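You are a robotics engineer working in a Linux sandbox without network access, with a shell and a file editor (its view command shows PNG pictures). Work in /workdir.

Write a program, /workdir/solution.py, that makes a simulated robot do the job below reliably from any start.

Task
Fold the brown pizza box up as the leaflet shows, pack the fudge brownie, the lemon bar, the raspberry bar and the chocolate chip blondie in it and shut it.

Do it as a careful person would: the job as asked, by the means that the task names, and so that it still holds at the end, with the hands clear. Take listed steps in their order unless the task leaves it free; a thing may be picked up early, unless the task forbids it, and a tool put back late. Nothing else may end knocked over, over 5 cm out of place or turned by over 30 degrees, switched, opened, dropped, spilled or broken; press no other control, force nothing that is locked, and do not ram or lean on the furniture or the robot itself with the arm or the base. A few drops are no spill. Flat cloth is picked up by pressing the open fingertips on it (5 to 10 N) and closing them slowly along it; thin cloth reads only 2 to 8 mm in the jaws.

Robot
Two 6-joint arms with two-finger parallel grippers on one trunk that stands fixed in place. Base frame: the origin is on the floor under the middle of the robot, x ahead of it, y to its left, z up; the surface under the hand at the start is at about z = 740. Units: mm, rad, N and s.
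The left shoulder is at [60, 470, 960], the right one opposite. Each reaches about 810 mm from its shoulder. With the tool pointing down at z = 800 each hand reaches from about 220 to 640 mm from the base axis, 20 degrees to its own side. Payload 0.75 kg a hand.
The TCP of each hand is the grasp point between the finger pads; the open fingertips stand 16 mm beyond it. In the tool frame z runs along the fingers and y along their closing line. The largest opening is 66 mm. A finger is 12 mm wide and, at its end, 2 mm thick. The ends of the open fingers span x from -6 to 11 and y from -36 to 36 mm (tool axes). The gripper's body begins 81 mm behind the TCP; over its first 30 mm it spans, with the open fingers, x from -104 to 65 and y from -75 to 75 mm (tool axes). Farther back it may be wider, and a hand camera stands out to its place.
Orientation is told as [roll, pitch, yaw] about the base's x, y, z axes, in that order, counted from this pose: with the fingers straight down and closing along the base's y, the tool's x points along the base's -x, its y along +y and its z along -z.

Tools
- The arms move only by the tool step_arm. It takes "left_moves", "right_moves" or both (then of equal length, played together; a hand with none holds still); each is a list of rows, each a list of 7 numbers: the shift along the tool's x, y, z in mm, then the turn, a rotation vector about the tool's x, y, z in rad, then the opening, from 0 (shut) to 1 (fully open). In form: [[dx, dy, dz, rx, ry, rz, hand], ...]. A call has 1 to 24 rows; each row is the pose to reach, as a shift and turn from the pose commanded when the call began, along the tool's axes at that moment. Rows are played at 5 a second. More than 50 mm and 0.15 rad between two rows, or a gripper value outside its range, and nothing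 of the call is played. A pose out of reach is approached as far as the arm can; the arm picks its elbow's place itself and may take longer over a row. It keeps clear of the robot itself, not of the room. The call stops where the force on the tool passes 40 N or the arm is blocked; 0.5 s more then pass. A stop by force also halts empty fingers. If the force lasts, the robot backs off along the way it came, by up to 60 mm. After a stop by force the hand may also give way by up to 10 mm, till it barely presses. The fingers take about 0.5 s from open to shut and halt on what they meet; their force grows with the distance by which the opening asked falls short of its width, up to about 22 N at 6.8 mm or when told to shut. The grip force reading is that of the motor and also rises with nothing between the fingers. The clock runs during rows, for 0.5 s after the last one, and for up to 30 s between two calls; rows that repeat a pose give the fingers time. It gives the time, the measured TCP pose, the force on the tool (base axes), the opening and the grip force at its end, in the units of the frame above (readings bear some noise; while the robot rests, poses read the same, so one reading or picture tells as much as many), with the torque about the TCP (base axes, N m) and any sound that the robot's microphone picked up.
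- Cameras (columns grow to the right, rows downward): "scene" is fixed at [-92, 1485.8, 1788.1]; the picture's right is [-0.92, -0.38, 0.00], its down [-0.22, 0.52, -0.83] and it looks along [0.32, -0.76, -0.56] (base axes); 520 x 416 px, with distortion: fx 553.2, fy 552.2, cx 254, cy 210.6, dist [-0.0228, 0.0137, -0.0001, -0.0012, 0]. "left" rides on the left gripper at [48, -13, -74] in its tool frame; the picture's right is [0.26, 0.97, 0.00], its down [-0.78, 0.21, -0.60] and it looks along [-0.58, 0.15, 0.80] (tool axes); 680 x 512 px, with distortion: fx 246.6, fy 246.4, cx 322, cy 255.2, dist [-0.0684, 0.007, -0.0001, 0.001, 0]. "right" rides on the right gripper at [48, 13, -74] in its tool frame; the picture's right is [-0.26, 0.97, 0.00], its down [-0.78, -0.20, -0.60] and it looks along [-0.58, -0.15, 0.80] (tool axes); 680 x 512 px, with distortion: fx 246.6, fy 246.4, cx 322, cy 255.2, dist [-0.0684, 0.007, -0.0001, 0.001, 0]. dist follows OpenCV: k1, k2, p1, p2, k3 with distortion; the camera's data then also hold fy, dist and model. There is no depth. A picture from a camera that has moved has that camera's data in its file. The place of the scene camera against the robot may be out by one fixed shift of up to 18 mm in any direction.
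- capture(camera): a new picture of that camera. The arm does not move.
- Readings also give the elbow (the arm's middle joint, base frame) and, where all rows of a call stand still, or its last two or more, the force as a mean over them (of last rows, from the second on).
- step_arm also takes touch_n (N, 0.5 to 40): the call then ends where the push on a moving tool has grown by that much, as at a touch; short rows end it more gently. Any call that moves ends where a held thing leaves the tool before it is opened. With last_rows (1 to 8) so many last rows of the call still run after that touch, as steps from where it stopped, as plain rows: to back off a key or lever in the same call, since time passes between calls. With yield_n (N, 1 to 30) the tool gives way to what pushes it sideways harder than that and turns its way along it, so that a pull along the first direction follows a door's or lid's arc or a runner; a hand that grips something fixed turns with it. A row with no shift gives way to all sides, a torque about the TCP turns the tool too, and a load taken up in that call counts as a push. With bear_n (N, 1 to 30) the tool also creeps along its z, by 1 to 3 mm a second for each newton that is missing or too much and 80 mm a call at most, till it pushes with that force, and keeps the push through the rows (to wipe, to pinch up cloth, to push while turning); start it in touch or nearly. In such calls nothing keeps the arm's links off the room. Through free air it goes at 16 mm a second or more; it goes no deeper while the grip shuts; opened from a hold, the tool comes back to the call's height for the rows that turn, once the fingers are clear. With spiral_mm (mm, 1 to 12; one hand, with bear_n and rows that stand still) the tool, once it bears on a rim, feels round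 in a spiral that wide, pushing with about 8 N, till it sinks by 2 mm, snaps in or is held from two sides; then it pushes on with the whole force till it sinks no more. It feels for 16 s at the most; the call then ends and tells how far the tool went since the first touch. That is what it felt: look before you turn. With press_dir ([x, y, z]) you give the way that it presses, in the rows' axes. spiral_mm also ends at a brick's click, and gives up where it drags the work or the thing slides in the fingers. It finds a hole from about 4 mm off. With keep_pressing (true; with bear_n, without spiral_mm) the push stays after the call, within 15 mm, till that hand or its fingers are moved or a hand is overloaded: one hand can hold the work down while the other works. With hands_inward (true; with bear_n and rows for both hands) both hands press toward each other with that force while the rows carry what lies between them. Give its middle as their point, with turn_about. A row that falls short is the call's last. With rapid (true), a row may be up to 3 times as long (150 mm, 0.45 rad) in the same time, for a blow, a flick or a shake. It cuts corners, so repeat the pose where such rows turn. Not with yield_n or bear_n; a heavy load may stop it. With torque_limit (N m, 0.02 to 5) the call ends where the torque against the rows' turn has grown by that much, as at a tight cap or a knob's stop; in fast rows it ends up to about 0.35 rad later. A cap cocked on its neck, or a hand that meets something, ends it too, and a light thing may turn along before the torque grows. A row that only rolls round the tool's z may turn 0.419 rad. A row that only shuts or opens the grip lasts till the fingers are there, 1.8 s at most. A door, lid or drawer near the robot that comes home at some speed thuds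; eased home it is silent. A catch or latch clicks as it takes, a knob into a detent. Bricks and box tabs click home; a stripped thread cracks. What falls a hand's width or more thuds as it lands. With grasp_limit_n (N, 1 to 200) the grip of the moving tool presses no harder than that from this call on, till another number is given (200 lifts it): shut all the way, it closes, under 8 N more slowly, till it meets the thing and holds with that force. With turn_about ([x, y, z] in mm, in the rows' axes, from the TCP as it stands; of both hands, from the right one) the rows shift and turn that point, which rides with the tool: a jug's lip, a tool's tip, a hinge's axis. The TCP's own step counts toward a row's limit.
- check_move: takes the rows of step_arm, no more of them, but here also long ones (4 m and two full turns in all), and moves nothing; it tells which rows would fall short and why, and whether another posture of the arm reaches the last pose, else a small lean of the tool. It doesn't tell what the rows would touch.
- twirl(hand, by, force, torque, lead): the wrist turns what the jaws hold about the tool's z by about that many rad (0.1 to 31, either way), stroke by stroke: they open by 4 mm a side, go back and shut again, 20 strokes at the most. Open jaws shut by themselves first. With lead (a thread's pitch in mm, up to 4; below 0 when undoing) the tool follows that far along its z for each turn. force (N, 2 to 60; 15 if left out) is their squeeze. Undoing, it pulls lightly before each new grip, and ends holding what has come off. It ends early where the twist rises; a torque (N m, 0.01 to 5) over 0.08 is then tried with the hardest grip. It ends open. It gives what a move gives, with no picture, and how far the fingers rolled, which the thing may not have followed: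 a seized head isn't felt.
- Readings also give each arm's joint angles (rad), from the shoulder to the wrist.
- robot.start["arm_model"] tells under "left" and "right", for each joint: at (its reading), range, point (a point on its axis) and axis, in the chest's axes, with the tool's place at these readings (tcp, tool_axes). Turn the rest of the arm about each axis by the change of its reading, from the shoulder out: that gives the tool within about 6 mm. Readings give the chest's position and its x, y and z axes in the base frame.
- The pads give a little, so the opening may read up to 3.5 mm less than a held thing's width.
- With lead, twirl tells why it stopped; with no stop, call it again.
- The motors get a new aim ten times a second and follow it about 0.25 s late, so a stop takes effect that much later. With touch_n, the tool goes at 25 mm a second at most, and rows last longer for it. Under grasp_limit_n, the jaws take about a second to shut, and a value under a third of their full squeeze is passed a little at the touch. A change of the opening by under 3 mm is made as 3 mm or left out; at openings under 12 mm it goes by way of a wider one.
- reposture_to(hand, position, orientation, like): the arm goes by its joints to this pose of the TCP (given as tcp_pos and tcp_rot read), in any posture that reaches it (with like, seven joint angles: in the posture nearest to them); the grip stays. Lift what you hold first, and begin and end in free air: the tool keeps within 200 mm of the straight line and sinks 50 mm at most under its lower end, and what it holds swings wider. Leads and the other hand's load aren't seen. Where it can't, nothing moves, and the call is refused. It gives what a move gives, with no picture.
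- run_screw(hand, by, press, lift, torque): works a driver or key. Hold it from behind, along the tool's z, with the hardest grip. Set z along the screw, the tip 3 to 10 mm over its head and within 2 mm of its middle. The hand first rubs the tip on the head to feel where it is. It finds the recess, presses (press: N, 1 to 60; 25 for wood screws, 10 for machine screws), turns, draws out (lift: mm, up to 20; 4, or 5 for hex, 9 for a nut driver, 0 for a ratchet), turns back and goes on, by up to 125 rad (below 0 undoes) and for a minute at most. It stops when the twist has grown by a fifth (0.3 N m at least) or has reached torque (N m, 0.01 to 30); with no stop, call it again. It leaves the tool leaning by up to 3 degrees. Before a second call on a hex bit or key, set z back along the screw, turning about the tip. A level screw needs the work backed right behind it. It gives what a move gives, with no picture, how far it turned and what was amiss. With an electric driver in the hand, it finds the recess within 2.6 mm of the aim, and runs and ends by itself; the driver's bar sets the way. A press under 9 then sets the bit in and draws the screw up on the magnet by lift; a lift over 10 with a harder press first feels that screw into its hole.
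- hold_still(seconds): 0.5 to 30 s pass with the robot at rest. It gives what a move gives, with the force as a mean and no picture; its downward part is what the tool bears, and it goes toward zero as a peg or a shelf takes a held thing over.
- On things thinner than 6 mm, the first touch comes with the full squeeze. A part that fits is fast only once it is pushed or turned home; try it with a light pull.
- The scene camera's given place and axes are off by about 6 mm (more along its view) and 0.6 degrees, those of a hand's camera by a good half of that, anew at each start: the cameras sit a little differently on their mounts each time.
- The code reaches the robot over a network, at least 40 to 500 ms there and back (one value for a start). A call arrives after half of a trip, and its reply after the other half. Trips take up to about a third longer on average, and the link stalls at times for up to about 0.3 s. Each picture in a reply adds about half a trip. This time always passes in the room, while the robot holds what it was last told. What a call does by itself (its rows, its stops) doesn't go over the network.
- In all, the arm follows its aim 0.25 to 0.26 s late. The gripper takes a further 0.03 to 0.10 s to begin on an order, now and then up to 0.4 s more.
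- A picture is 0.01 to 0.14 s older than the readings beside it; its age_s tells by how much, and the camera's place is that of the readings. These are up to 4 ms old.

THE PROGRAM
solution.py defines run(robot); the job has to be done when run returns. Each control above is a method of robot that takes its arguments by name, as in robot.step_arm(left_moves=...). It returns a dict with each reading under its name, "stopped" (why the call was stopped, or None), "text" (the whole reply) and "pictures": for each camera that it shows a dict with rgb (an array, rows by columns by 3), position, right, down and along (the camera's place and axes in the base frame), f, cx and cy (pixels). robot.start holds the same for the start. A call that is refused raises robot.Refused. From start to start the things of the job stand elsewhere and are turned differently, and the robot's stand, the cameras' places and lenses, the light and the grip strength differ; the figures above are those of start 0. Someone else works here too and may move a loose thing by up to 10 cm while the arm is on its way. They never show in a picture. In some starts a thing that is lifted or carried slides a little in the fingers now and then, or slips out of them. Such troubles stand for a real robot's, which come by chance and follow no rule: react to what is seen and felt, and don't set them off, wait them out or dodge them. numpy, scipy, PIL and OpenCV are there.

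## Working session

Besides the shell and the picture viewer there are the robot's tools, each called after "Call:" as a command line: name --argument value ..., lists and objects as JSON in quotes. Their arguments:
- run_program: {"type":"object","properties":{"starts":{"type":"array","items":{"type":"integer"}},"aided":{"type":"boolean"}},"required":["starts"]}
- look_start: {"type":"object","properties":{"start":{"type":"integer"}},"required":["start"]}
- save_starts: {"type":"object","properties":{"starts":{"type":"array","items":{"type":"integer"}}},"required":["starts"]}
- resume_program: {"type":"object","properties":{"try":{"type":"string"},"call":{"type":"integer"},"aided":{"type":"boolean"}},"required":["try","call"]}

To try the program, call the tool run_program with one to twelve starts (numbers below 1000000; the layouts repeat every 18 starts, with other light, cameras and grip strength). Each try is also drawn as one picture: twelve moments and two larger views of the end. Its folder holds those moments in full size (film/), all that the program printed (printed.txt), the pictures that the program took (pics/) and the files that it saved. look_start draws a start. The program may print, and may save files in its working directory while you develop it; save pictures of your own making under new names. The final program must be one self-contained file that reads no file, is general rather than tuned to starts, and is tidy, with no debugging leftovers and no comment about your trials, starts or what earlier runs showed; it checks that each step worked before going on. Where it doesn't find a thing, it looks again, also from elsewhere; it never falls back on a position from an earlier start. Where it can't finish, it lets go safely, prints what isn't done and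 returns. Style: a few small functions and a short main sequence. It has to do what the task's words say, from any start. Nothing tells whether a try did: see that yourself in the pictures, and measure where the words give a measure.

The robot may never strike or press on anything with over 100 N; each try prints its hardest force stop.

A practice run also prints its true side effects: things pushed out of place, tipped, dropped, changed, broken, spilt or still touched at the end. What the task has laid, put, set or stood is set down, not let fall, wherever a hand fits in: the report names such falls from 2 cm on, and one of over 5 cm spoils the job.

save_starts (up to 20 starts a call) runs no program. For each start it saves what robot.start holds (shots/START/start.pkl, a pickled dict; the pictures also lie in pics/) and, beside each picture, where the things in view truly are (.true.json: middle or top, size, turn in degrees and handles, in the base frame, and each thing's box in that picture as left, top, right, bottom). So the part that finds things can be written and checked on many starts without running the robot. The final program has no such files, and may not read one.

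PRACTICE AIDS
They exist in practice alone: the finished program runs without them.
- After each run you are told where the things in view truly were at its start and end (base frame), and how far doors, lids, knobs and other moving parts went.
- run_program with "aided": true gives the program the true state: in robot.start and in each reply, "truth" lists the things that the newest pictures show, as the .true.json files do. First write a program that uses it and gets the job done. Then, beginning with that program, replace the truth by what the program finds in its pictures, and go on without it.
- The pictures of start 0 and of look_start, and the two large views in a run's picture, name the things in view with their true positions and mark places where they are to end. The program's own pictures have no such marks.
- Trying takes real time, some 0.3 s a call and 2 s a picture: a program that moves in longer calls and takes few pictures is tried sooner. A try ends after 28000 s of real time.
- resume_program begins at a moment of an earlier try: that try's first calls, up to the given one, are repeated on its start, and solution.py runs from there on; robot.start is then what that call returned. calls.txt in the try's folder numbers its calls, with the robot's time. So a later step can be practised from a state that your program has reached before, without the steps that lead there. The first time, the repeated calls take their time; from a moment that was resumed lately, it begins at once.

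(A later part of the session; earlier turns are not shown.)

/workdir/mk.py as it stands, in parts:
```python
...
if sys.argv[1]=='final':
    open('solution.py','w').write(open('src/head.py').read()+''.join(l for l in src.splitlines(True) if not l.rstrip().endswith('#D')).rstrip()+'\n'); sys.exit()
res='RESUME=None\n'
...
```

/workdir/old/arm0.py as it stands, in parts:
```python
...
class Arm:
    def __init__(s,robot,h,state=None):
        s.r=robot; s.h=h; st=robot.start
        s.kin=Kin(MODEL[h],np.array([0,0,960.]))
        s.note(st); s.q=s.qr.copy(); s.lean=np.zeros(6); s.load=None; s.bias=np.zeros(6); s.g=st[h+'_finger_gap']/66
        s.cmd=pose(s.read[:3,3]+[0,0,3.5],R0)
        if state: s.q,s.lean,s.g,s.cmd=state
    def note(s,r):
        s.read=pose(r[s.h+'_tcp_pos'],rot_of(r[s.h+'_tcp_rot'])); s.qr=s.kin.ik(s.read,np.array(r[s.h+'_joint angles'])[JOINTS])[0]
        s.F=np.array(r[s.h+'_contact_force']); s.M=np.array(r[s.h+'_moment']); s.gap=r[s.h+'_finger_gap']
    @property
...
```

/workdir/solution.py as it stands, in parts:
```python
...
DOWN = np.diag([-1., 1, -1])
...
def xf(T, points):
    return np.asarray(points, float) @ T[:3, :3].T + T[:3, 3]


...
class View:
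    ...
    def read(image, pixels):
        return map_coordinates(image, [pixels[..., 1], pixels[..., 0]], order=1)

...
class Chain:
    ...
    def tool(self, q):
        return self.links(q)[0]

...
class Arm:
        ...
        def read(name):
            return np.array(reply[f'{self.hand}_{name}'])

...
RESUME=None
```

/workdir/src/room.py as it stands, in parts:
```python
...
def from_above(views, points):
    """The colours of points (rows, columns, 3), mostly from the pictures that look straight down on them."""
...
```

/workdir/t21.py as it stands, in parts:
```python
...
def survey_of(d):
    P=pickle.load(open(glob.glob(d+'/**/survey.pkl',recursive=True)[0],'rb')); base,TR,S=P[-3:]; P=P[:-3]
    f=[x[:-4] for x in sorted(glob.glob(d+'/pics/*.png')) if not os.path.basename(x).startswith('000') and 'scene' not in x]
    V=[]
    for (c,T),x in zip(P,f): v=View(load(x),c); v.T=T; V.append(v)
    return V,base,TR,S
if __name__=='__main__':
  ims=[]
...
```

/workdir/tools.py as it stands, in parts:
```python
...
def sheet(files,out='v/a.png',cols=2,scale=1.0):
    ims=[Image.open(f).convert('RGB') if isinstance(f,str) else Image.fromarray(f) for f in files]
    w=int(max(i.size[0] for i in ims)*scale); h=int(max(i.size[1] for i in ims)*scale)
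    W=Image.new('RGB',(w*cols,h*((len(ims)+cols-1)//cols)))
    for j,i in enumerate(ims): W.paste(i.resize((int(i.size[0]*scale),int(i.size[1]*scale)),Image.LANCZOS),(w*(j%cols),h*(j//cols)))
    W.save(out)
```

```bash
cd /workdir; cat > dry.py <<'E'
"""python dry.py : runs the built solution.py (with RESUME) against a kinematic mock; prints reach/wrist margins."""
import sys,numpy as np
G={'__name__':'sol'}; exec(open('solution.py').read(),G); globals().update({k:G[k] for k in ('pose','Rot','DOWN','inv','xf','Z','norm')})
class Mock:
    Refused=type('Refused',(Exception,),{}); start={}; t=0; worst={}
    def reply(s,text=''):
        r=dict(stopped=None,text=text,time_s=s.t)
        for a in (G['L'],G['R']):
            T=a.told.tool(a.q); h=a.hand
            r.update({h+'_tcp_pos':T[:3,3],h+'_tcp_rot':Rot.from_matrix(T[:3,:3]@DOWN).as_euler('xyz'),h+'_joint angles':np.insert(a.q,2,0),h+'_contact_force':-a.force_asked,h+'_moment':np.zeros(3),h+'_finger_gap':a.opening})
            if s.last.get(h) is None or norm(s.last[h]-a.q)>1e-4:
                s.last[h]=a.q.copy()
                if '-v' in sys.argv: print(f'  {h[0]} tip',xf(inv(G['box'].base)@a.T,(0,0,16)).round(),'wrist',xf(a.T,(0,0,-200)).round(),'q',np.degrees(a.q).round())
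        return r
    last={}
    def step_arm(s,**k):
        rows=k.get('left_moves') or k.get('right_moves'); s.t+=len(rows)*0.2+0.7
        assert len(rows)<=24
        return s.reply('click' if 'click' in sys.argv and len(rows)==24 else '')
    def reposture_to(s,**k): s.t+=3; return s.reply()
    def hold_still(s,seconds): s.t+=seconds; return s.reply()
    def capture(s,camera): return {}
G['Arm'].view=lambda s:None
G['Box'].locate=lambda s,*a:True
G['compare']=lambda *a:None
G['trace']=lambda *a:None
G['mark']=lambda n:print('mark',n,Mock.t)
G['run'](Mock())
E
python dry.py -v click 2>&1 | awk 'NR<12 || NR%4==0' | cut -c1-150 | head -50
```

```text
   plan 0.4 39.4 [440. 250.] 0 -1
  l tip [-101.   35.  115.] wrist [ 363.  332. 1070.] q [ 26.   7. 120.  -3.  53. -65.]
  r tip [ -73. -357.  230.] wrist [ 375. -202. 1131.] q [ 40.  15.  95.  39.  43. -77.]
  l tip [-95.  35.  75.] wrist [ 369.  332. 1030.] q [ 25.  13. 122.  -3.  46. -65.]
  l tip [-95.  35.  24.] wrist [369. 332. 979.] q [ 25.  21. 123.  -3.  37. -65.]
  l tip [-89.  35.  24.] wrist [393. 332. 979.] q [ 24.  23. 118.  -0.  44. -69.]
  l tip [-114.  -11.   25.] wrist [369. 285. 979.] q [ 32.  23. 118.   1.  44. -63.]
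  l tip [-89.  35.  94.] wrist [ 369.  285. 1049.] q [ 32.  14. 115.   0.  56. -62.]
  l tip [-101.   35.  115.] wrist [ 339.  285. 1071.] q [ 35.   7. 120.  -3.  54. -57.]
  l tip [101.  35. 115.] wrist [ 541.  285. 1071.] q [ 22.  38.  70.  -3.  73. -70.]
  l tip [95. 35. 75.] wrist [ 535.  285. 1031.] q [ 22.  40.  75.  -3.  66. -70.]
  l tip [95. 35. 24.] wrist [535. 285. 980.] q [ 22.  45.  76.  -3.  60. -70.]
  l tip [-40.  15. 133.] wrist [ 400.  265. 1089.] q [ 32.  15. 104.  -3.  61.  30.]
  r tip [ -73. -189.   90.] wrist [ 332. -139.  904.] q [ 51.  43.  99. -48. -38.  30.]
  r tip [ -61. -107.   72.] wrist [343. -57. 886.] q [ 56.  55.  77. -53. -29.  40.]
  r tip [-61. -76.  67.] wrist [343. -26. 881.] q [ 58.  60.  67. -57. -25.  46.]
  l tip [ 50. -75.  62.] wrist [ 490.  175. 1018.] q [35. 43. 71. -3. 67. 33.]
  l tip [ 50. -86.  20.] wrist [490. 164. 976.] q [36. 48. 69. -3. 63. 34.]
   ! 613 ['click']
  r tip [ -60. -340.  230.] wrist [ 355. -232. 1131.] q [ 39.   9. 104.  41.  42. -82.]
```

```bash
cd /workdir; ls old runs | tr '\n' ' ' | cut -c1-1500; grep -l "sweep(L" old/* | head; for r in 071 072 073 074 075; do echo "== $r"; ls runs/${r}_*/ | head -12 | tr '\n' ' '; echo; tail -n 32 runs/${r}_*/printed.txt | cut -c1-210; done 2>/dev/null | tail -120
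```

```text
old: arm0.py base.py c1.py dev.py e1.py e2.py e3.py e4.py e5.py e6.py e7.py e8.py e9.py kin.py mk.py off.py ops.py ops2.py t1.py t10.py t11.py t12.py t13.py t14.py t15.py t16.py t17.py t18.py t2.py t3.py t4.py t5.py t6.py t7.py t8.py t9.py x0.py  runs: 002_start0 003_start0 004_start0 004_start11 004_start4 005_start0 006_start0 007_start0 008_start0 009_start0 010_start0 011_start0 012_start0 013_start0 014_start0 015_start0 016_start0 017_start0 018_start0 019_start0 020_start0 021_start0 022_start0 023_start0 024_start0 025_start0 026_start0 027_start0 027_start4 028_start0 029_start0 030_start0 031_start0 032_start0 033_start0 034_start0 035_start0 036_start0 037_start0 038_start0 039_start0 040_start0 041_start0 041_start1 041_start10 042_start0 043_start0 044_start0 045_start0 046_start0 047_start0 048_start0 049_start0 050_start0 051_start0 052_start0 053_start0 054_start0 055_start0 056_start0 057_start0 058_start0 059_start0 060_start0 061_start0 062_start0 063_start0 064_start0 065_start0 066_start0 067_start0 068_start0 069_start0 070_start0 071_start0 072_start0 073_start0 074_start0 075_start0 076_start0 077_start0 078_start0 080_start4 081_start0 081_start1 081_start11 081_start16 081_start9 082_start0 083_start10 083_start14 083_start15 083_start2 083_start3 083_start5 083_start6 084_start0 084_start3 085_start3 086_start3 087_start3 088_start3 089_start3 090_start0 090_start12 090_start3 090_start4 090_start5 090_start8 091_start3 092_start0 092_start12 092_st
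== mark l2 1031
(90, 65) e [1 1 1] F [-4  4  2] gap 0.0 box [423 115 741] -4 0 lfe=90 ls=90 fw=90 lbe=100 wt=93 iw=86 bw=91 rs=91 llw=90 rbe=95 rfe=90 rlw=90 l=54 lf=96
(90, 74) e [1 0 1] F [-4  3  2] gap 0.0 box [423 115 741] -4 0 lfe=90 ls=90 fw=90 lbe=100 wt=93 iw=86 bw=91 rs=91 llw=90 rbe=95 rfe=90 rlw=90 l=66 lf=96
(90, 80) e [ 2 -2  4] F [ 1 -1  3] gap 0.0 box [425 114 741] -4 0 lfe=90 ls=90 fw=90 lbe=100 wt=93 iw=86 bw=91 rs=91 llw=90 rbe=95 rfe=90 rlw=90 l=73 lf=96
(90, 86) e [0 1 1] F [ 1 -1  3] gap 0.0 box [425 114 741] -4 0 lfe=90 ls=90 fw=90 lbe=100 wt=93 iw=86 bw=91 rs=91 llw=90 rbe=95 rfe=90 rlw=90 l=83 lf=96
(90, 92) e [0 1 1] F [ 1 -1  1] gap 0.0 box [425 114 741] -4 0 lfe=90 ls=90 fw=90 lbe=100 wt=93 iw=86 bw=91 rs=91 llw=90 rbe=95 rfe=90 rlw=90 l=92 lf=96
== mark l3 1037
free    e [0 0 0] F [ 0  1 -2] gap 0.0 box [423 110 742] -4 0 lfe=90 ls=90 fw=90 lbe=100 wt=93 iw=86 bw=81 rs=91 llw=90 rbe=95 rfe=90 rlw=90 l=58 lf=96
== 072
calls.txt film film.png pics printed.txt solution.py state_l1.pkl state_l2.pkl 
lift72  e [-2  2  1] F [-5  5  3] gap 2.5 box [422 172 741] -3 0 lfe=90 ls=91 fw=90 lbe=96 wt=93 iw=86 bw=64 rs=91 llw=91 rbe=94 rfe=90 rlw=90 l=12 lf=58
lift42  e [ 0 -1  1] F [ 4 -1  0] gap 2.5 box [422 172 741] -4 0 lfe=90 ls=91 fw=90 lbe=96 wt=93 iw=86 bw=38 rs=91 llw=90 rbe=94 rfe=90 rlw=90 l=6 lf=58
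free    e [0 0 0] F [ 0  1 -3] gap 26.4 box [422 172 741] -4 0 lfe=90 ls=91 fw=90 lbe=96 wt=93 iw=86 bw=21 rs=91 llw=90 rbe=94 rfe=90 rlw=90 l=-2 lf=58
== mark l1 999
travel [-0.19, 0.19, 1.77, -0.0, 1.19, -0.26] [-0.6  2.2  2.9]
behind  e [0 0 0] F [1 0 2] gap 0.0 box [422 172 741] -4 0 lfe=90 ls=91 fw=90 lbe=96 wt=93 iw=86 bw=21 rs=91 llw=90 rbe=94 rfe=90 rlw=90 l=-2 lf=58
(60, 2.1) e [ 0  3 -3] F [ 1  1 -2] gap 0.0 box [423 172 741] -4 0 lfe=90 ls=91 fw=90 lbe=96 wt=93 iw=86 bw=21 rs=91 llw=90 rbe=94 rfe=90 rlw=90 l=6 lf=60
(80, 3.1) e [ 0  2 -1] F [-3  3 -1] gap 0.0 box [423 172 741] -4 0 lfe=90 ls=91 fw=90 lbe=96 wt=93 iw=86 bw=21 rs=91 llw=90 rbe=94 rfe=90 rlw=90 l=9 lf=59
(90, 10) e [0 2 0] F [-4  1  0] gap 0.0 box [423 172 741] -4 0 lfe=90 ls=91 fw=90 lbe=96 wt=93 iw=86 bw=21 rs=91 llw=90 rbe=94 rfe=90 rlw=90 l=9 lf=59
travel [0.77, 0.75, 1.53, 1.58, 0.61, -0.46] [1.7 1.7 8. ]
(90, 45) e [0 2 0] F [-3  3  0] gap 0.0 box [411  -7 741] -3 0 lfe=90 ls=91 fw=90 lbe=95 wt=93 iw=86 bw=28 rs=91 llw=90 rbe=93 rfe=90 rlw=90 l=-1 lf=58
(90, 72) e [1 1 0] F [ 1 -1  2] gap 0.0 box [411  -7 741] -3 0 lfe=90 ls=91 fw=90 lbe=95 wt=93 iw=86 bw=28 rs=91 llw=90 rbe=93 rfe=90 rlw=90 l=-1 lf=58
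(85, 45) e [ 1  1 -3] F [ 4 -4 -1] gap 0.0 box [411  -7 741] -3 0 lfe=90 ls=91 fw=90 lbe=95 wt=93 iw=86 bw=28 rs=91 llw=90 rbe=93 rfe=90 rlw=90 l=-1 lf=58
free    e [0 0 2] F [ 0  0 -2] gap 0.0 box [411  -7 741] -3 0 lfe=90 ls=91 fw=90 lbe=95 wt=93 iw=86 bw=28 rs=91 llw=90 rbe=93 rfe=90 rlw=90 l=-1 lf=58
== mark l2 1017
Traceback (most recent call last):
  File "solution.py", line 158, in run
    main()
    ~~~~^^
  File "solution.py", line 463, in main
    tuck()
    ~~~~^^
  File "solution.py", line 440, in tuck
    travel(R,poke(B,flappt(b,t,f,r)+[0,-10,40],50)); R.air(poke(B,flappt(b,t,f,r)+[0,0,6],50),v=10); st('near',R)
    ~~~~~~^^^^^^^^^^^^^^^^^^^^^^^^^^^^^^^^^^^^^^^^^
  File "solution.py", line 429, in travel
    q=min((q for q,e in sols if e<0.5),key=lambda q:np.abs(q[3])+np.abs(q[5])+0.1*np.abs(q-A.q).sum())
ValueError: min() iterable argument is empty
== 073
calls.txt film film.png pics printed.txt solution.py state_l15.pkl state_l2.pkl 
pushed  e [0 2 0] F [-3  4  0] gap 0.0 box [423 171 741] -4 0 lfe=90 ls=91 fw=90 lbe=96 wt=93 iw=86 bw=91 rs=91 llw=90 rbe=94 rfe=90 rlw=90 l=36 lf=59
(80, 15) e [ 0  1 -4] F [ 4 -1  1] gap 0.0 box [423 171 741] -4 0 lfe=90 ls=91 fw=90 lbe=96 wt=93 iw=86 bw=72 rs=91 llw=90 rbe=94 rfe=90 rlw=90 l=26 lf=59
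(50, 10) e [-2  1 -1] F [ 2 -1  2] gap 0.0 box [423 171 741] -4 0 lfe=90 ls=91 fw=90 lbe=96 wt=93 iw=86 bw=44 rs=91 llw=90 rbe=94 rfe=90 rlw=90 l=18 lf=59
released e [-2  1 -1] F [ 2 -1  2] gap 0.0 box [423 171 741] -4 0 lfe=90 ls=91 fw=90 lbe=96 wt=93 iw=86 bw=44 rs=91 llw=90 rbe=94 rfe=90 rlw=90 l=18 lf=59
unpinned e [-3  2 -3] F [0 0 2] gap 0.0 box [421 167 741] -4 0 lfe=90 ls=91 fw=90 lbe=96 wt=93 iw=86 bw=42 rs=91 llw=90 rbe=94 rfe=90 rlw=90 l=17 lf=59
travel [0.76, 0.74, 1.56, 1.6, 0.61, -0.48] [-0.9  2.3  6.7]
== mark l15 1017
(80, 15) e [-1  1 -2] F [-4  2 -1] gap 0.0 box [421 168 741] -4 0 lfe=90 ls=91 fw=90 lbe=96 wt=93 iw=86 bw=73 rs=91 llw=90 rbe=94 rfe=90 rlw=90 l=24 lf=59
(90, 45) e [-1  2 -1] F [-3  4  0] gap 0.0 box [421 169 742] -4 0 lfe=90 ls=91 fw=90 lbe=96 wt=93 iw=86 bw=91 rs=91 llw=90 rbe=94 rfe=90 rlw=90 l=44 lf=59
(90, 72) e [-1  2 -1] F [-1  0  2] gap 0.0 box [422 169 741] -4 0 lfe=90 ls=91 fw=90 lbe=96 wt=93 iw=86 bw=91 rs=91 llw=90 rbe=94 rfe=90 rlw=90 l=72 lf=59
72      e [-1  2 -1] F [-1  0  2] gap 0.0 box [422 169 741] -4 0 lfe=90 ls=91 fw=90 lbe=96 wt=93 iw=86 bw=91 rs=91 llw=90 rbe=94 rfe=90 rlw=90 l=72 lf=59
(85, 45) e [ 0  1 -2] F [ 4 -4  0] gap 0.0 box [422 170 741] -4 0 lfe=90 ls=91 fw=90 lbe=96 wt=93 iw=86 bw=77 rs=91 llw=90 rbe=94 rfe=90 rlw=90 l=56 lf=59
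free    e [0 0 1] F [ 1 -1 -1] gap 0.0 box [422 170 741] -4 0 lfe=90 ls=91 fw=90 lbe=96 wt=93 iw=86 bw=77 rs=91 llw=90 rbe=92 rfe=90 rlw=90 l=41 lf=59
== mark l2 1027
   ! ['stopped in row 5 (left hand): the force on the tool passed its limit at 46 N (the readings are from after the stop); the commanded pose is now the measured one']
Traceback (most recent call last):
  File "solution.py", line 158, in run
    main()
    ~~~~^^
  File "solution.py", line 461, in main
    tuck()
    ~~~~^^
  File "solution.py", line 440, in tuck
    travel(R,poke(B,flappt(b,t,f,r)+[0,-10,40],50)); R.air(poke(B,flappt(b,t,f,r)+[0,0,6],50),v=10); st('near',R)
    ~~~~~~^^^^^^^^^^^^^^^^^^^^^^^^^^^^^^^^^^^^^^^^^
  File "solution.py", line 429, in travel
    q=min((q for q,e in sols if e<0.5),key=lambda q:np.abs(q[3])+np.abs(q[5])+0.1*np.abs(q-A.q).sum())
ValueError: min() iterable argument is empty
== 074
calls.txt film film.png pics printed.txt solution.py 
behind  e [0 0 0] F [0 2 3] gap 0.0 box [406  85 786] -6 27 lfe=90 ls=91 fw=90 lbe=96 wt=93 iw=86 bw=27 rs=91 llw=90 rbe=92 rfe=90 rlw=90 l=19 lf=112
Traceback (most recent call last):
  File "solution.py", line 158, in run
    main()
    ~~~~^^
  File "solution.py", line 451, in main
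    tuck()
    ~~~~^^
  File "solution.py", line 440, in tuck
    travel(R,poke(B,flappt(b,t,f,r)+[0,-10,40],50)); R.air(poke(B,flappt(b,t,f,r)+[0,0,6],50),v=10); st('near',R)
    ~~~~~~^^^^^^^^^^^^^^^^^^^^^^^^^^^^^^^^^^^^^^^^^
  File "solution.py", line 429, in travel
    q=min((q for q,e in sols if e<0.5),key=lambda q:np.abs(q[3])+np.abs(q[5])+0.1*np.abs(q-A.q).sum())
ValueError: min() iterable argument is empty
== 075
calls.txt film film.png pics printed.txt solution.py state_t0.pkl state_t1.pkl 
travel [-0.36, 0.52, 1.83, 0.89, 1.45, -0.87] [ 1.7  2.2 -0.1]
behind  e [0 0 0] F [2 0 0] gap 56.6 box [421 169 741] -4 0 lfe=90 ls=91 fw=90 lbe=96 wt=93 iw=86 bw=42 rs=91 llw=90 rbe=94 rfe=90 rlw=90 l=17 lf=59
(70, 22.6, 52) e [-1  1 -2] F [ 4  0 -3] gap 56.5 box [422 169 742] -4 0 lfe=90 ls=91 fw=90 lbe=96 wt=93 iw=86 bw=72 rs=91 llw=90 rbe=94 rfe=90 rlw=90 l=20 lf=59
(90, 28, 50) e [-1  2 -1] F [-1  2  0] gap 56.4 box [422 169 742] -4 0 lfe=90 ls=91 fw=90 lbe=96 wt=93 iw=86 bw=91 rs=91 llw=90 rbe=94 rfe=90 rlw=90 l=29 lf=59
(90, 50, 44) e [ 0  3 -2] F [ 0  4 -1] gap 56.3 box [423 169 741] -4 0 lfe=90 ls=91 fw=90 lbe=96 wt=93 iw=86 bw=91 rs=91 llw=90 rbe=94 rfe=90 rlw=90 l=51 lf=59
(90, 66, 36) e [-1  2  0] F [0 3 0] gap 56.3 box [423 169 741] -4 0 lfe=90 ls=91 fw=90 lbe=96 wt=93 iw=86 bw=91 rs=91 llw=90 rbe=94 rfe=90 rlw=90 l=67 lf=59
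66      e [-1  2  0] F [0 3 0] gap 56.3 box [423 169 741] -4 0 lfe=90 ls=91 fw=90 lbe=96 wt=93 iw=86 bw=91 rs=91 llw=90 rbe=94 rfe=90 rlw=90 l=67 lf=59
== mark t0 1028
near    e [0 0 0] F [-5 -3  1] gap 0.0 box [424 165 741] -4 0 lfe=90 ls=91 fw=90 lbe=95 wt=93 iw=86 bw=91 rs=91 llw=90 rbe=94 rfe=90 rlw=90 l=64 lf=59
(66, 80, 36) e [ 2 -1  2] F [-3 -7  2] gap 0.0 box [425 167 741] -4 0 lfe=90 ls=91 fw=90 lbe=95 wt=93 iw=86 bw=89 rs=91 llw=90 rbe=94 rfe=90 rlw=90 l=68 lf=86
(66, 104, 36) e [ 3 -2  0] F [-4 -7  2] gap 0.0 box [425 167 741] -4 0 lfe=90 ls=91 fw=90 lbe=95 wt=93 iw=86 bw=88 rs=91 llw=90 rbe=94 rfe=90 rlw=90 l=68 lf=105
(73, 102, 31) e [ 1 -1 -1] F [ 0 -2  2] gap 0.0 box [425 168 741] -4 0 lfe=90 ls=91 fw=90 lbe=94 wt=93 iw=86 bw=86 rs=91 llw=90 rbe=94 rfe=90 rlw=90 l=77 lf=100
(80, 99, 27) e [ 0 -2 -3] F [-2 -3  1] gap 0.0 box [425 168 741] -4 0 lfe=90 ls=91 fw=90 lbe=93 wt=93 iw=86 bw=87 rs=91 llw=90 rbe=93 rfe=90 rlw=90 l=83 lf=95
== mark t1 1036
let     e [-1  1 -2] F [ 4  3 -3] gap 0.0 box [425 167 741] -4 0 lfe=90 ls=91 fw=90 lbe=93 wt=93 iw=86 bw=87 rs=91 llw=90 rbe=92 rfe=90 rlw=90 l=83 lf=92
L90     e [-1  0  1] F [-2  1  4] gap 56.8 box [424 166 741] -4 0 lfe=90 ls=91 fw=90 lbe=90 wt=93 iw=86 bw=88 rs=91 llw=90 rbe=90 rfe=90 rlw=90 l=93 lf=87
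z75     e [0 2 1] F [-2 -3  2] gap 0.0 box [425 166 741] -4 0 lfe=90 ls=91 fw=90 lbe=90 wt=93 iw=86 bw=88 rs=91 llw=90 rbe=90 rfe=90 rlw=90 l=93 lf=86
z62     e [-1  2  0] F [-3 -4  2] gap 0.0 box [425 166 741] -4 0 lfe=90 ls=91 fw=90 lbe=90 wt=93 iw=86 bw=88 rs=91 llw=90 rbe=90 rfe=90 rlw=90 l=93 lf=86
z55     e [-1  2  2] F [-3 -4  4] gap 0.0 box [425 166 741] -4 0 lfe=90 ls=91 fw=90 lbe=90 wt=93 iw=86 bw=88 rs=91 llw=90 rbe=90 rfe=90 rlw=90 l=93 lf=86
L off   e [0 0 0] F [ 0  0 -2] gap 65.6 box [426 166 741] -4 0 lfe=90 ls=91 fw=90 lbe=90 wt=93 iw=87 bw=88 rs=91 llw=90 rbe=90 rfe=90 rlw=90 l=94 lf=85
up      e [0 0 0] F [ 3  4 -3] gap 0.0 box [424 164 742] -4 0 lfe=90 ls=91 fw=90 lbe=90 wt=93 iw=87 bw=88 rs=91 llw=90 rbe=90 rfe=90 rlw=90 l=94 lf=85
later   e [1 0 2] F [ 1  0 -2] gap 65.6 box [424 164 742] -4 0 lfe=90 ls=91 fw=90 lbe=90 wt=93 iw=87 bw=88 rs=91 llw=90 rbe=90 rfe=90 rlw=90 l=94 lf=85
```

```bash
cd /workdir; for r in 072 073 075; do echo "== $r"; sed -n '/^def main/,$p' runs/${r}_start0/solution.py | grep -v ^RESUME | cut -c1-260; done; grep -A12 "^def pusher" runs/073_start0/solution.py | head -8; head -14 runs/073_start0/printed.txt | cut -c1-200; head -12 runs/072_start0/printed.txt | cut -c1-200; tail -22 runs/070_start0/printed.txt | cut -c1-200
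```

```text
== 072
def main():
    global HOME
    HOME=np.array([440.,160])
    crease(L,'lid flap',[0,331.8,0],Y,45.8,45,112,wait=0)
    carry(L,(420,170,-3)); look(); P=pin([-91.4,-30,53])
    sweep_ear(L,1,1,81,wait=10); sweep_ear(L,-1,1,69,peak=148,wait=10)
    lift_lid(L); mark('l1')
    B=boxpose(); b,t=now('back wall'),now('lid'); T=pusher(L,B,b,t,160)
    L.air(pose([0,0,300+740-L.T[2,3]])@L.T); travel(L,pose([0,45,120])@T); L.air(pose([0,45,0])@T,g=0,v=15,grasp_limit_n=200); st('behind')
    sweep(L,B,[(b,t,160),(60,t+4,160),(80,t+5,160),(90,10,160)]); unpin(P)
    travel(R,poke(B,[0,-130,90],58)); R.air(poke(B,[0,-101,32],58),v=10)
    sweep(L,B,[(90,10,160),(90,45,160),(90,72,150)]); ROBOT.hold_still(seconds=10)
    sweep(L,B,[(90,72,150),(85,45,150)]); rise(L,70); R.air(poke(B,[0,-170,100],58),v=15); st('free'); mark('l2')
    tuck()
== 073
def main():
    T0=R.T; p0=xf(T0,(11,0,TIP)); d=T0[:3,2].copy(); d[2]=0; d/=norm(d)
    P=lambda s,z: at(p0+(s-16)*d+(z+4)*Z,T0[:3,:3],(11,0,TIP))
    B=boxpose(); b,t=now('back wall'),now('lid'); T=pusher(L,B,b,t,160)
    L.air(pose([0,0,300+740-L.T[2,3]])@L.T); travel(L,pose([0,45,120])@T); L.air(pose([0,45,0])@T,g=0,v=15,grasp_limit_n=200); st('behind')
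    sweep(L,B,[(b,t,160),(60,t+4,160),(80,t+5,160),(90,10,160),(90,38,160)]); see('scene',True); st('pushed'); ROBOT.hold_still(seconds=10)
    sweep(L,B,[(90,38,160),(80,15,160),(50,10,160)]); see('scene',True); st('released')
    unpin(P); see('scene',True); st('unpinned'); B=boxpose()
    travel(R,poke(B,[0,-130,90],58)); R.air(poke(B,[0,-101,32],58),v=10); mark('l15')
    sweep(L,B,[(50,10,160),(80,15,160),(90,45,160),(90,72,150)]); see('scene',True); st('72'); ROBOT.hold_still(seconds=10)
    sweep(L,B,[(90,72,150),(85,45,150)]); rise(L,70); R.air(poke(B,[0,-170,100],58),v=15); see('scene',True); st('free'); mark('l2')
    tuck()
== 075
def main():
    close_lid()
def pusher(A,B,beta,theta,rho,z=0):
    p=beta+theta; q=lidpt(beta,theta,rho,2)
    if p<112: e=lidpt(beta,theta,183,1.4); q=np.array([0,max(e[1]+2+22*0.31,q[1] if p>90 else 0),e[2]-22])
    return at(xf(B,q+z*Z),B[:3,:3]@axes(-Z,Y),(0,0,TIP))
def sweep(A,B,keys,**k):
    for k0,k1 in zip(keys,keys[1:]):
        n=int(np.abs(np.subtract(k1,k0)[:2]).max()/3)+3
        A.follow([(pusher(A,B,*u),0) for u in np.linspace(k0,k1,n)[1:]],**k); st(str(k1[:2]))
travel [-0.19, 0.19, 1.77, -0.0, 1.19, -0.26] [-0.7  2.   3.2]
behind  e [0 0 0] F [2 0 1] gap 0.0 box [422 172 741] -4 0 lfe=90 ls=91 fw=90 lbe=96 wt=93 iw=86 bw=21 rs=91 llw=90 rbe=94 rfe=90 rlw=90 l=-2 lf=58
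(60, 2.1) e [-1  3 -3] F [ 0  1 -1] gap 0.0 box [423 171 741] -4 0 lfe=90 ls=91 fw=90 lbe=96 wt=93 iw=86 bw=57 rs=91 llw=90 rbe=94 rfe=90 rlw=90 l=6 lf=60
(80, 3.1) e [ 0  1 -1] F [-3  2 -1] gap 0.0 box [423 171 741] -4 0 lfe=90 ls=91 fw=90 lbe=96 wt=93 iw=86 bw=75 rs=91 llw=90 rbe=94 rfe=90 rlw=90 l=9 lf=59
(90, 10) e [-1  1  0] F [-5  4 -1] gap 0.0 box [423 171 741] -4 0 lfe=90 ls=91 fw=90 lbe=96 wt=93 iw=86 bw=90 rs=91 llw=90 rbe=94 rfe=90 rlw=90 l=9 lf=59
(90, 38) e [0 2 0] F [-3  4  0] gap 0.0 box [423 171 741] -4 0 lfe=90 ls=91 fw=90 lbe=96 wt=93 iw=86 bw=91 rs=91 llw=90 rbe=94 rfe=90 rlw=90 l=36 lf=59
pushed  e [0 2 0] F [-3  4  0] gap 0.0 box [423 171 741] -4 0 lfe=90 ls=91 fw=90 lbe=96 wt=93 iw=86 bw=91 rs=91 llw=90 rbe=94 rfe=90 rlw=90 l=36 lf=59
(80, 15) e [ 0  1 -4] F [ 4 -1  1] gap 0.0 box [423 171 741] -4 0 lfe=90 ls=91 fw=90 lbe=96 wt=93 iw=86 bw=72 rs=91 llw=90 rbe=94 rfe=90 rlw=90 l=26 lf=59
(50, 10) e [-2  1 -1] F [ 2 -1  2] gap 0.0 box [423 171 741] -4 0 lfe=90 ls=91 fw=90 lbe=96 wt=93 iw=86 bw=44 rs=91 llw=90 rbe=94 rfe=90 rlw=90 l=18 lf=59
released e [-2  1 -1] F [ 2 -1  2] gap 0.0 box [423 171 741] -4 0 lfe=90 ls=91 fw=90 lbe=96 wt=93 iw=86 bw=44 rs=91 llw=90 rbe=94 rfe=90 rlw=90 l=18 lf=59
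unpinned e [-3  2 -3] F [0 0 2] gap 0.0 box [421 167 741] -4 0 lfe=90 ls=91 fw=90 lbe=96 wt=93 iw=86 bw=42 rs=91 llw=90 rbe=94 rfe=90 rlw=90 l=17 lf=59
travel [0.76, 0.74, 1.56, 1.6, 0.61, -0.48] [-0.9  2.3  6.7]
== mark l15 1017
(80, 15) e [-1  1 -2] F [-4  2 -1] gap 0.0 box [421 168 741] -4 0 lfe=90 ls=91 fw=90 lbe=96 wt=93 iw=86 bw=73 rs=91 llw=90 rbe=94 rfe=90 rlw=90 l=24 lf=59
  stroke b12 a-3:1,g57,F9/26 a12:20,g56,F10/23 a24:35,g54,F10/25 a36:50,g52,F10/25 a46:62,g50,F9/26 a36:29,g64,F2/10
rest    e [0 0 0] F [-1  1 -2] gap 66.0 box [466 154 742] -4 0 lfe=90 ls=91 fw=90 lbe=69 wt=93 iw=86 rs=91 llw=92 rbe=81 rfe=90 rlw=90 lf=29
  stroke b22 a-2:30,g60,F8/26 a12:69,g46,F7/18 a37:96,g40,F5/21 a41:101,g39,F7/23 a46:111,g33,F8/23 a25:58,g64,F2/9
rest    e [0 0 0] F [-1  0 -3] gap 66.0 box [451 160 742] -2 0 lfe=90 ls=91 fw=90 lbe=69 wt=93 iw=86 rs=91 llw=92 rbe=81 rfe=90 rlw=90 lf=58
slide   e [-1  0 -2] F [ 2 -3 -2] gap 2.3 box [419 170 742] -3 0 lfe=90 ls=91 fw=90 lbe=69 wt=93 iw=86 rs=91 llw=92 rbe=81 rfe=90 rlw=90 lf=58
travel [1.34, 0.69, 1.47, 1.48, -0.53, -1.18] [2.8 0.1 6.1]
pin     e [3 3 5] F [-4 -8 16] gap 0.0 box [421 172 741] -3 0 lfe=90 ls=92 fw=90 lbe=69 wt=93 iw=86 rs=91 llw=92 rbe=81 rfe=90 rlw=90 lf=58
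in      e [0 0 0] F [-4  3  1] gap 0.0 box [421 172 741] -3 0 lfe=90 ls=92 fw=90 lbe=69 wt=93 iw=86 rs=91 llw=92 rbe=155 rfe=90 rlw=90 lf=58
free    e [0 0 0] F [ 0  0 -2] gap 0.0 box [422 172 741] -3 0 lfe=90 ls=91 fw=90 lbe=69 wt=93 iw=86 rs=91 llw=92 rbe=94 rfe=90 rlw=90 lf=58
in      e [ 1  1 -1] F [1 2 0] gap 0.0 box [422 173 741] -3 0 lfe=90 ls=91 fw=90 lbe=160 wt=93 iw=86 rs=91 llw=92 rbe=94 rfe=90 rlw=90 lf=58
free    e [0 0 0] F [ 0  0 -2] gap 0.0 box [422 173 741] -3 0 lfe=90 ls=91 fw=90 lbe=96 wt=93 iw=86 rs=91 llw=92 rbe=94 rfe=90 rlw=90 lf=58
lift30  e [-2  3 -3] F [-1  2 -4] gap 2.5 box [422 173 741] -3 0 lfe=90 ls=91 fw=90 lbe=96 wt=93 iw=86 bw=23 rs=91 llw=90 rbe=94 rfe=90 rlw=90 l=8 lf=58
  File "solution.py", line 158, in run
    main()
    ~~~~^^
  File "solution.py", line 423, in main
    T=finger(L,B,b,0,extra=4); L.air(pose([-70,0,120])@T,g=0,grasp_limit_n=200); L.sync(); L.air(pose([-70,0,0])@T,v=20); L.air(T,v=10); st('under')
                               ~~~~~^^^^^^^^^^^^^^^^^^^^^^^^^^^^^^^^^^^^^^^^^^^
  File "solution.py", line 96, in air
    s.load=None; s.go(T,g,**{'v':40,'w':0.14,**k}); s.learn()
                 ~~~~^^^^^^^^^^^^^^^^^^^^^^^^^^^^^
  File "solution.py", line 93, in go
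    p=s.line(T,g,v,w); return s.follow(p+p[-1:]*hold,**k)
                              ~~~~~~~~^^^^^^^^^^^^^^^^^^^
  File "solution.py", line 91, in follow
    def follow(s,path,**k): return play({s:path},**k)
                                   ~~~~^^^^^^^^^^^^^^
  File "solution.py", line 107, in play
    A={a:a.aims(p) for a,p in paths.items()}; n=max(map(len,A.values()))
         ~~~~~~^^^
  File "solution.py", line 83, in aims
    if e>0.5: raise RuntimeError(f'{s.h} unreachable {T[:3,3]} {e} {q}')
              ^^^^^^^^^^^^^^^^^^^^^^^^^^^^^^^^^^^^^^^^^^^^^^^^^^^^^^^^^^
RuntimeError: left unreachable [386. 406. 851.] 5.688422317436495 [ 0.2 -0.   2.6  2.8  0.1 -3.1]
```

View /workdir/runs/075_start0/film.png

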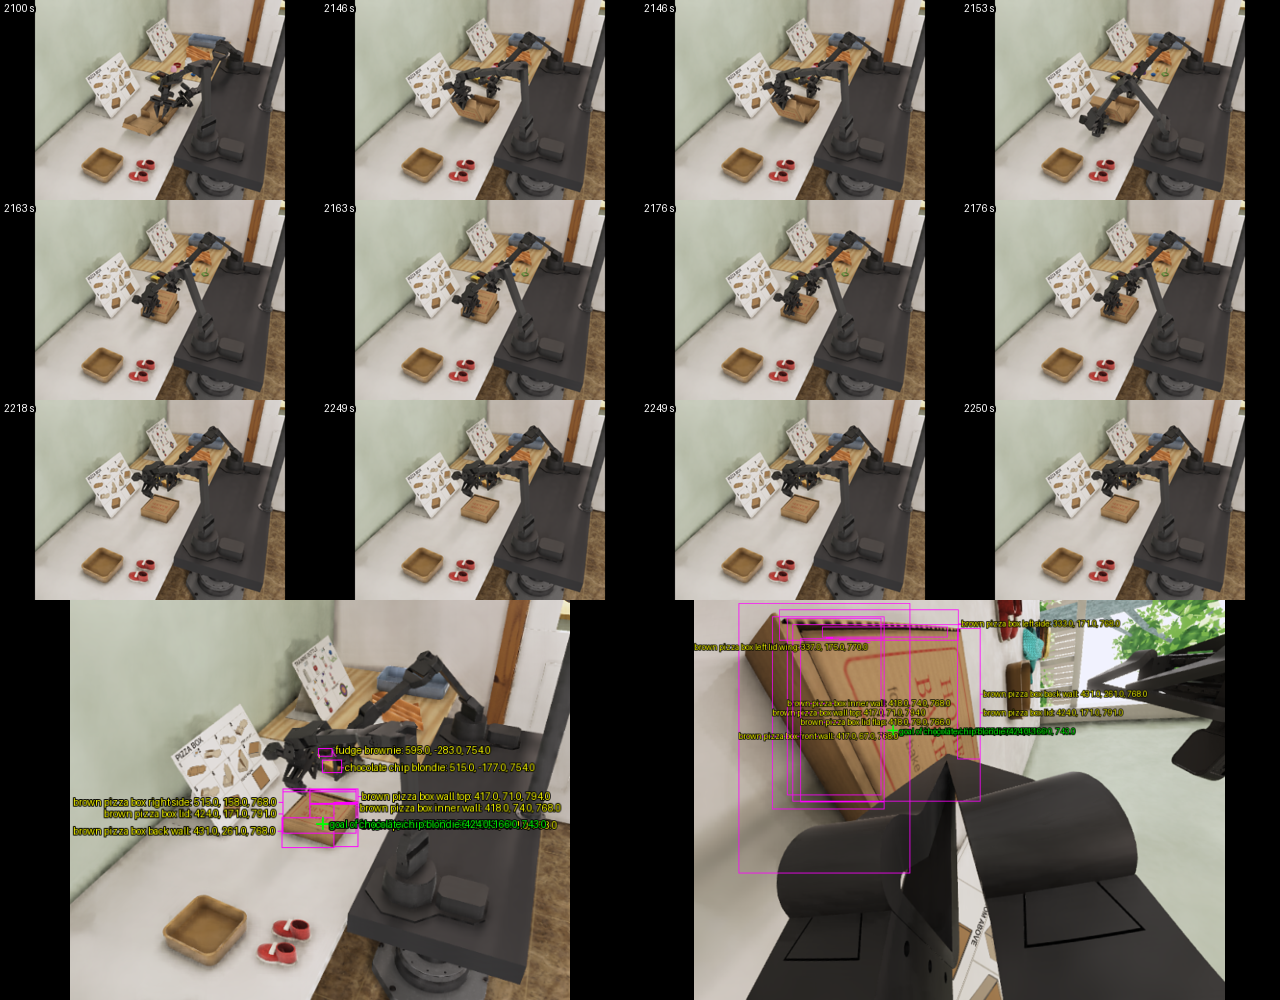

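```bash
cd /workdir; cat t21.py offv.py | cut -c1-200 | head -70
```

```text
from offv import *
def survey_of(d):
    P=pickle.load(open(glob.glob(d+'/**/survey.pkl',recursive=True)[0],'rb')); base,TR,S=P[-3:]; P=P[:-3]
    f=[x[:-4] for x in sorted(glob.glob(d+'/pics/*.png')) if not os.path.basename(x).startswith('000') and 'scene' not in x]
    V=[]
    for (c,T),x in zip(P,f): v=View(load(x),c); v.T=T; V.append(v)
    return V,base,TR,S
if __name__=='__main__':
  ims=[]
  for s in (2,3,6,10,14,15):
    V,base,TR,S=survey_of(f'runs/083_start{s}')
    G=np.mgrid[800:130:-4,850:-450:-4,740:741].reshape(3,-1).T.astype(float); sh=(168,325)
    seen=np.zeros(len(G)); pale=np.zeros(len(G)); col=np.zeros((len(G),3))
    for v in V[:13]:
        px=v.pixels(G); ray=unit(G-v.T[:3,3]); ok=(v.read(v.clear,px)>0.99)&(ray@v.T[:3,2]>0.3)
        w=ok*ray[:,2]**4
        c=np.stack([v.read(v.rgb[...,k],px) for k in range(3)],1)
        seen+=w; pale+=w*((c.min(1)>0.8*c.max(1))&(c[:,1]>0.72)); col+=w[:,None]*c
    ims.append((np.clip(col/(seen[:,None]+1e-9),0,1.2)*210).astype(np.uint8).reshape(*sh,3))
    ims.append(np.stack([pale/(seen+1e-9)*255,(pale>0.5*seen)*255,np.clip(seen,0,1)*255],1).astype(np.uint8).reshape(*sh,3))
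  sheet(ims,cols=4,scale=1.1)
import pickle,glob,json,time,sys,os
from PIL import Image
for f in ('geo','blank','view','arm','box','survey','room','hands','front','lid','bars'):
    if os.path.exists(f'/workdir/src/{f}.py'): exec(open(f'/workdir/src/{f}.py').read())
np.set_printoptions(precision=1,suppress=True,linewidth=220)
from tools import load,sheet
def draw(v,frames,angles,scale=1.5,reach=3):
    im=cv2.resize(np.clip(v.rgb*210,0,255).astype(np.uint8),None,fx=scale,fy=scale,interpolation=cv2.INTER_CUBIC)
    i,p,n,o,off,top=v.matches(frames,angles,np.ones(len(BLANK.owner),bool),reach)
    for u,oo,t in zip(v.pixels(p),o,top):
        c=(255,0,0) if t<0.25 else (0,200,0) if oo else (0,80,255)
        cv2.circle(im,tuple((((u+0.5)*scale-0.5)*8).round().astype(int)),12,c,-1,cv2.LINE_AA,3)
    return im
class Fake:
    def __init__(s,n): s.start=pickle.load(open(f'/workdir/shots/{n}/start.pkl','rb'))
def arms(n=0):
    r=Fake(n); L,R=Arm(r,'left'),Arm(r,'right'); L.other,R.other=R,L; return L,R
HAND=np.array([(0,36,16),(0,-36,16),(0,75,-81),(0,-75,-81),(65,0,-70),(-125,30,-105),(-125,-30,-105),(-125,0,-150),(45,0,-200),(-45,0,-200),(0,45,-200),(0,-45,-200)],float)
def look_of(d,n):
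    P=pickle.load(open(glob.glob(f'{d}/**/look_{n:04d}.pkl',recursive=True)[0],'rb'))
    k=sum('capture' in l for l in open(d+'/calls.txt') if l.split() and l.split()[0].strip(':.').isdigit() and int(l.split()[0].strip(':.'))>n)
    f=[x[:-4] for x in sorted(glob.glob(d+'/pics/*.png'),key=lambda x:int(os.path.basename(x).split('_')[0]))]; f=f[:len(f)-k][-len(P['T']):]
    V=[]
    for (c,T),x in zip(P['T'],f): assert x.endswith(c),(x,c); v=View(load(x),c); v.T=T; V.append(v)
    b=Box(); b.base,b.angles,b.spread=P['before']; b.angles=b.angles.copy(); b.spread=b.spread.copy()
    tb,ta=P['truth']; true=np.array([ta.get(k,np.nan) for k in BLANK.names])
    return V,b,P['after'],true,(inv(P['gauge'])@on_table(*tb['centre'][:2],tb['yaw']) if tb else None)
def looks(d): return sorted(int(x[-8:-4]) for x in glob.glob(f'{d}/**/look_*.pkl',recursive=True))
```

```bash
cd /workdir; cat > t25.py <<'E'
from t21 import *
ims=[]
for s in (2,3,6,10,14,15):
    V,base,TR,S=survey_of(f'runs/083_start{s}')
    bars={k:v for k,v in TR.items() if any(w in k for w in('brownie','bar','blondie'))}
    c=np.mean([b['centre'] for b in bars.values()],0)
    G=np.stack(np.meshgrid(c[0]+np.arange(-150,150.),c[1]+np.arange(-150,150.),[764.],indexing='ij'),-1)[:,:,0]
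    for v in V[13:15]:
        col=from_above([v],G); ims.append((np.clip(col,0,1.2)*210).astype(np.uint8))
    col=from_above([V[13]],G)
    for k,b in bars.items():
        p=xf(inv(S['gauge']),b['centre']); i,j=(p[:2]-G[0,0,:2]).astype(int); m=np.median(col[i-12:i+12,j-12:j+12].reshape(-1,3),0)
        print(s,k[:14].ljust(14),np.round(m,2).tolist(),np.round(np.log((m[0]+.04)/(m[1]+.04)),2),np.round(np.log((m[1]+.04)/(m[2]+.04)),2),p.round(),b['yaw'])
    v=V[3]; m=np.median(v.rgb[v.card*v.clear>0.9],0); print('   card',np.round(m,2).tolist(),np.round(np.log((m[0]+.04)/(m[1]+.04)),2),np.round(np.log((m[1]+.04)/(m[2]+.04)),2))
sheet(ims,cols=4,scale=1.1)
E
python t25.py; ls v | head -3
```

```text
2 fudge brownie  [0.41999998688697815, 0.30000001192092896, 0.25] 0.32 0.14 [ 529. -237.  754.] 96.0
2 lemon bar      [1.159999966621399, 1.059999942779541, 0.41999998688697815] 0.09 0.86 [ 525. -161.  754.] 94.0
2 raspberry bar  [0.6800000071525574, 0.2199999988079071, 0.25999999046325684] 1.02 -0.13 [ 419. -241.  754.] 92.0
2 chocolate chip [1.0399999618530273, 0.8100000023841858, 0.4699999988079071] 0.24 0.51 [ 416. -166.  754.] 90.0
   card [0.949999988079071, 0.75, 0.6000000238418579] 0.23 0.21
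3 fudge brownie  [0.5099999904632568, 0.3400000035762787, 0.28999999165534973] 0.36 0.16 [ 435. -102.  754.] -56.0
3 lemon bar      [1.1200000047683716, 1.0399999618530273, 0.49000000953674316] 0.08 0.71 [ 474. -166.  754.] -58.0
3 raspberry bar  [0.8999999761581421, 0.33000001311302185, 0.36000001430511475] 0.93 -0.09 [530. -45. 754.] -60.0
3 chocolate chip [1.1299999952316284, 0.9700000286102295, 0.6499999761581421] 0.15 0.38 [ 568. -110.  754.] -62.0
   card [0.9200000166893005, 0.800000011920929, 0.6100000143051147] 0.14 0.26
6 fudge brownie  [0.4000000059604645, 0.2800000011920929, 0.23000000417232513] 0.33 0.16 [ 682. -241.  754.] 89.0
6 lemon bar      [0.0, 0.0, 0.0] 0.0 0.0 [ 687. -166.  754.] 87.0
6 raspberry bar  [0.7400000095367432, 0.25, 0.2800000011920929] 0.99 -0.12 [ 573. -234.  754.] 85.0
6 chocolate chip [0.0, 0.0, 0.0] 0.0 0.0 [ 577. -159.  754.] 83.0
   card [0.9100000262260437, 0.7300000190734863, 0.5699999928474426] 0.21 0.24
10 fudge brownie  [0.41999998688697815, 0.28999999165534973, 0.25] 0.31 0.14 [ 349. -123.  754.] -99.0
10 lemon bar      [0.0, 0.0, 0.0] 0.0 0.0 [ 334. -196.  754.] -101.0
10 raspberry bar  [0.6600000262260437, 0.2199999988079071, 0.25] 0.99 -0.12 [ 457. -145.  754.] -103.0
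10 chocolate chip [0.9900000095367432, 0.800000011920929, 0.46000000834465027] 0.21 0.51 [ 441. -218.  754.] -105.0
   card [0.9399999976158142, 0.7599999904632568, 0.6200000047683716] 0.21 0.19
14 fudge brownie  [0.38999998569488525, 0.27000001072883606, 0.2199999988079071] 0.34 0.15 [ 364. -104.  754.] -6.0
14 lemon bar      [1.0499999523162842, 0.9599999785423279, 0.3799999952316284] 0.08 0.88 [ 439. -115.  754.] -8.0
14 raspberry bar  [0.0, 0.0, 0.0] 0.0 0.0 [382.   5. 754.] -10.0
14 chocolate chip [1.0399999618530273, 0.8399999737739563, 0.49000000953674316] 0.2 0.51 [456.  -6. 754.] -12.0
   card [0.9599999785423279, 0.75, 0.6000000238418579] 0.24 0.22
15 fudge brownie  [0.46000000834465027, 0.3199999928474426, 0.2800000011920929] 0.33 0.12 [ 426. -169.  754.] 179.0
15 lemon bar      [1.0800000429153442, 1.0, 0.4099999964237213] 0.08 0.83 [ 351. -164.  754.] 177.0
15 raspberry bar  [0.0, 0.0, 0.0] 0.0 0.0 [ 419. -278.  754.] 175.0
15 chocolate chip [0.0, 0.0, 0.0] 0.0 0.0 [ 344. -273.  754.] 173.0
   card [0.9599999785423279, 0.7699999809265137, 0.6000000238418579] 0.21 0.24
a.png
b.png
cal.pkl
```

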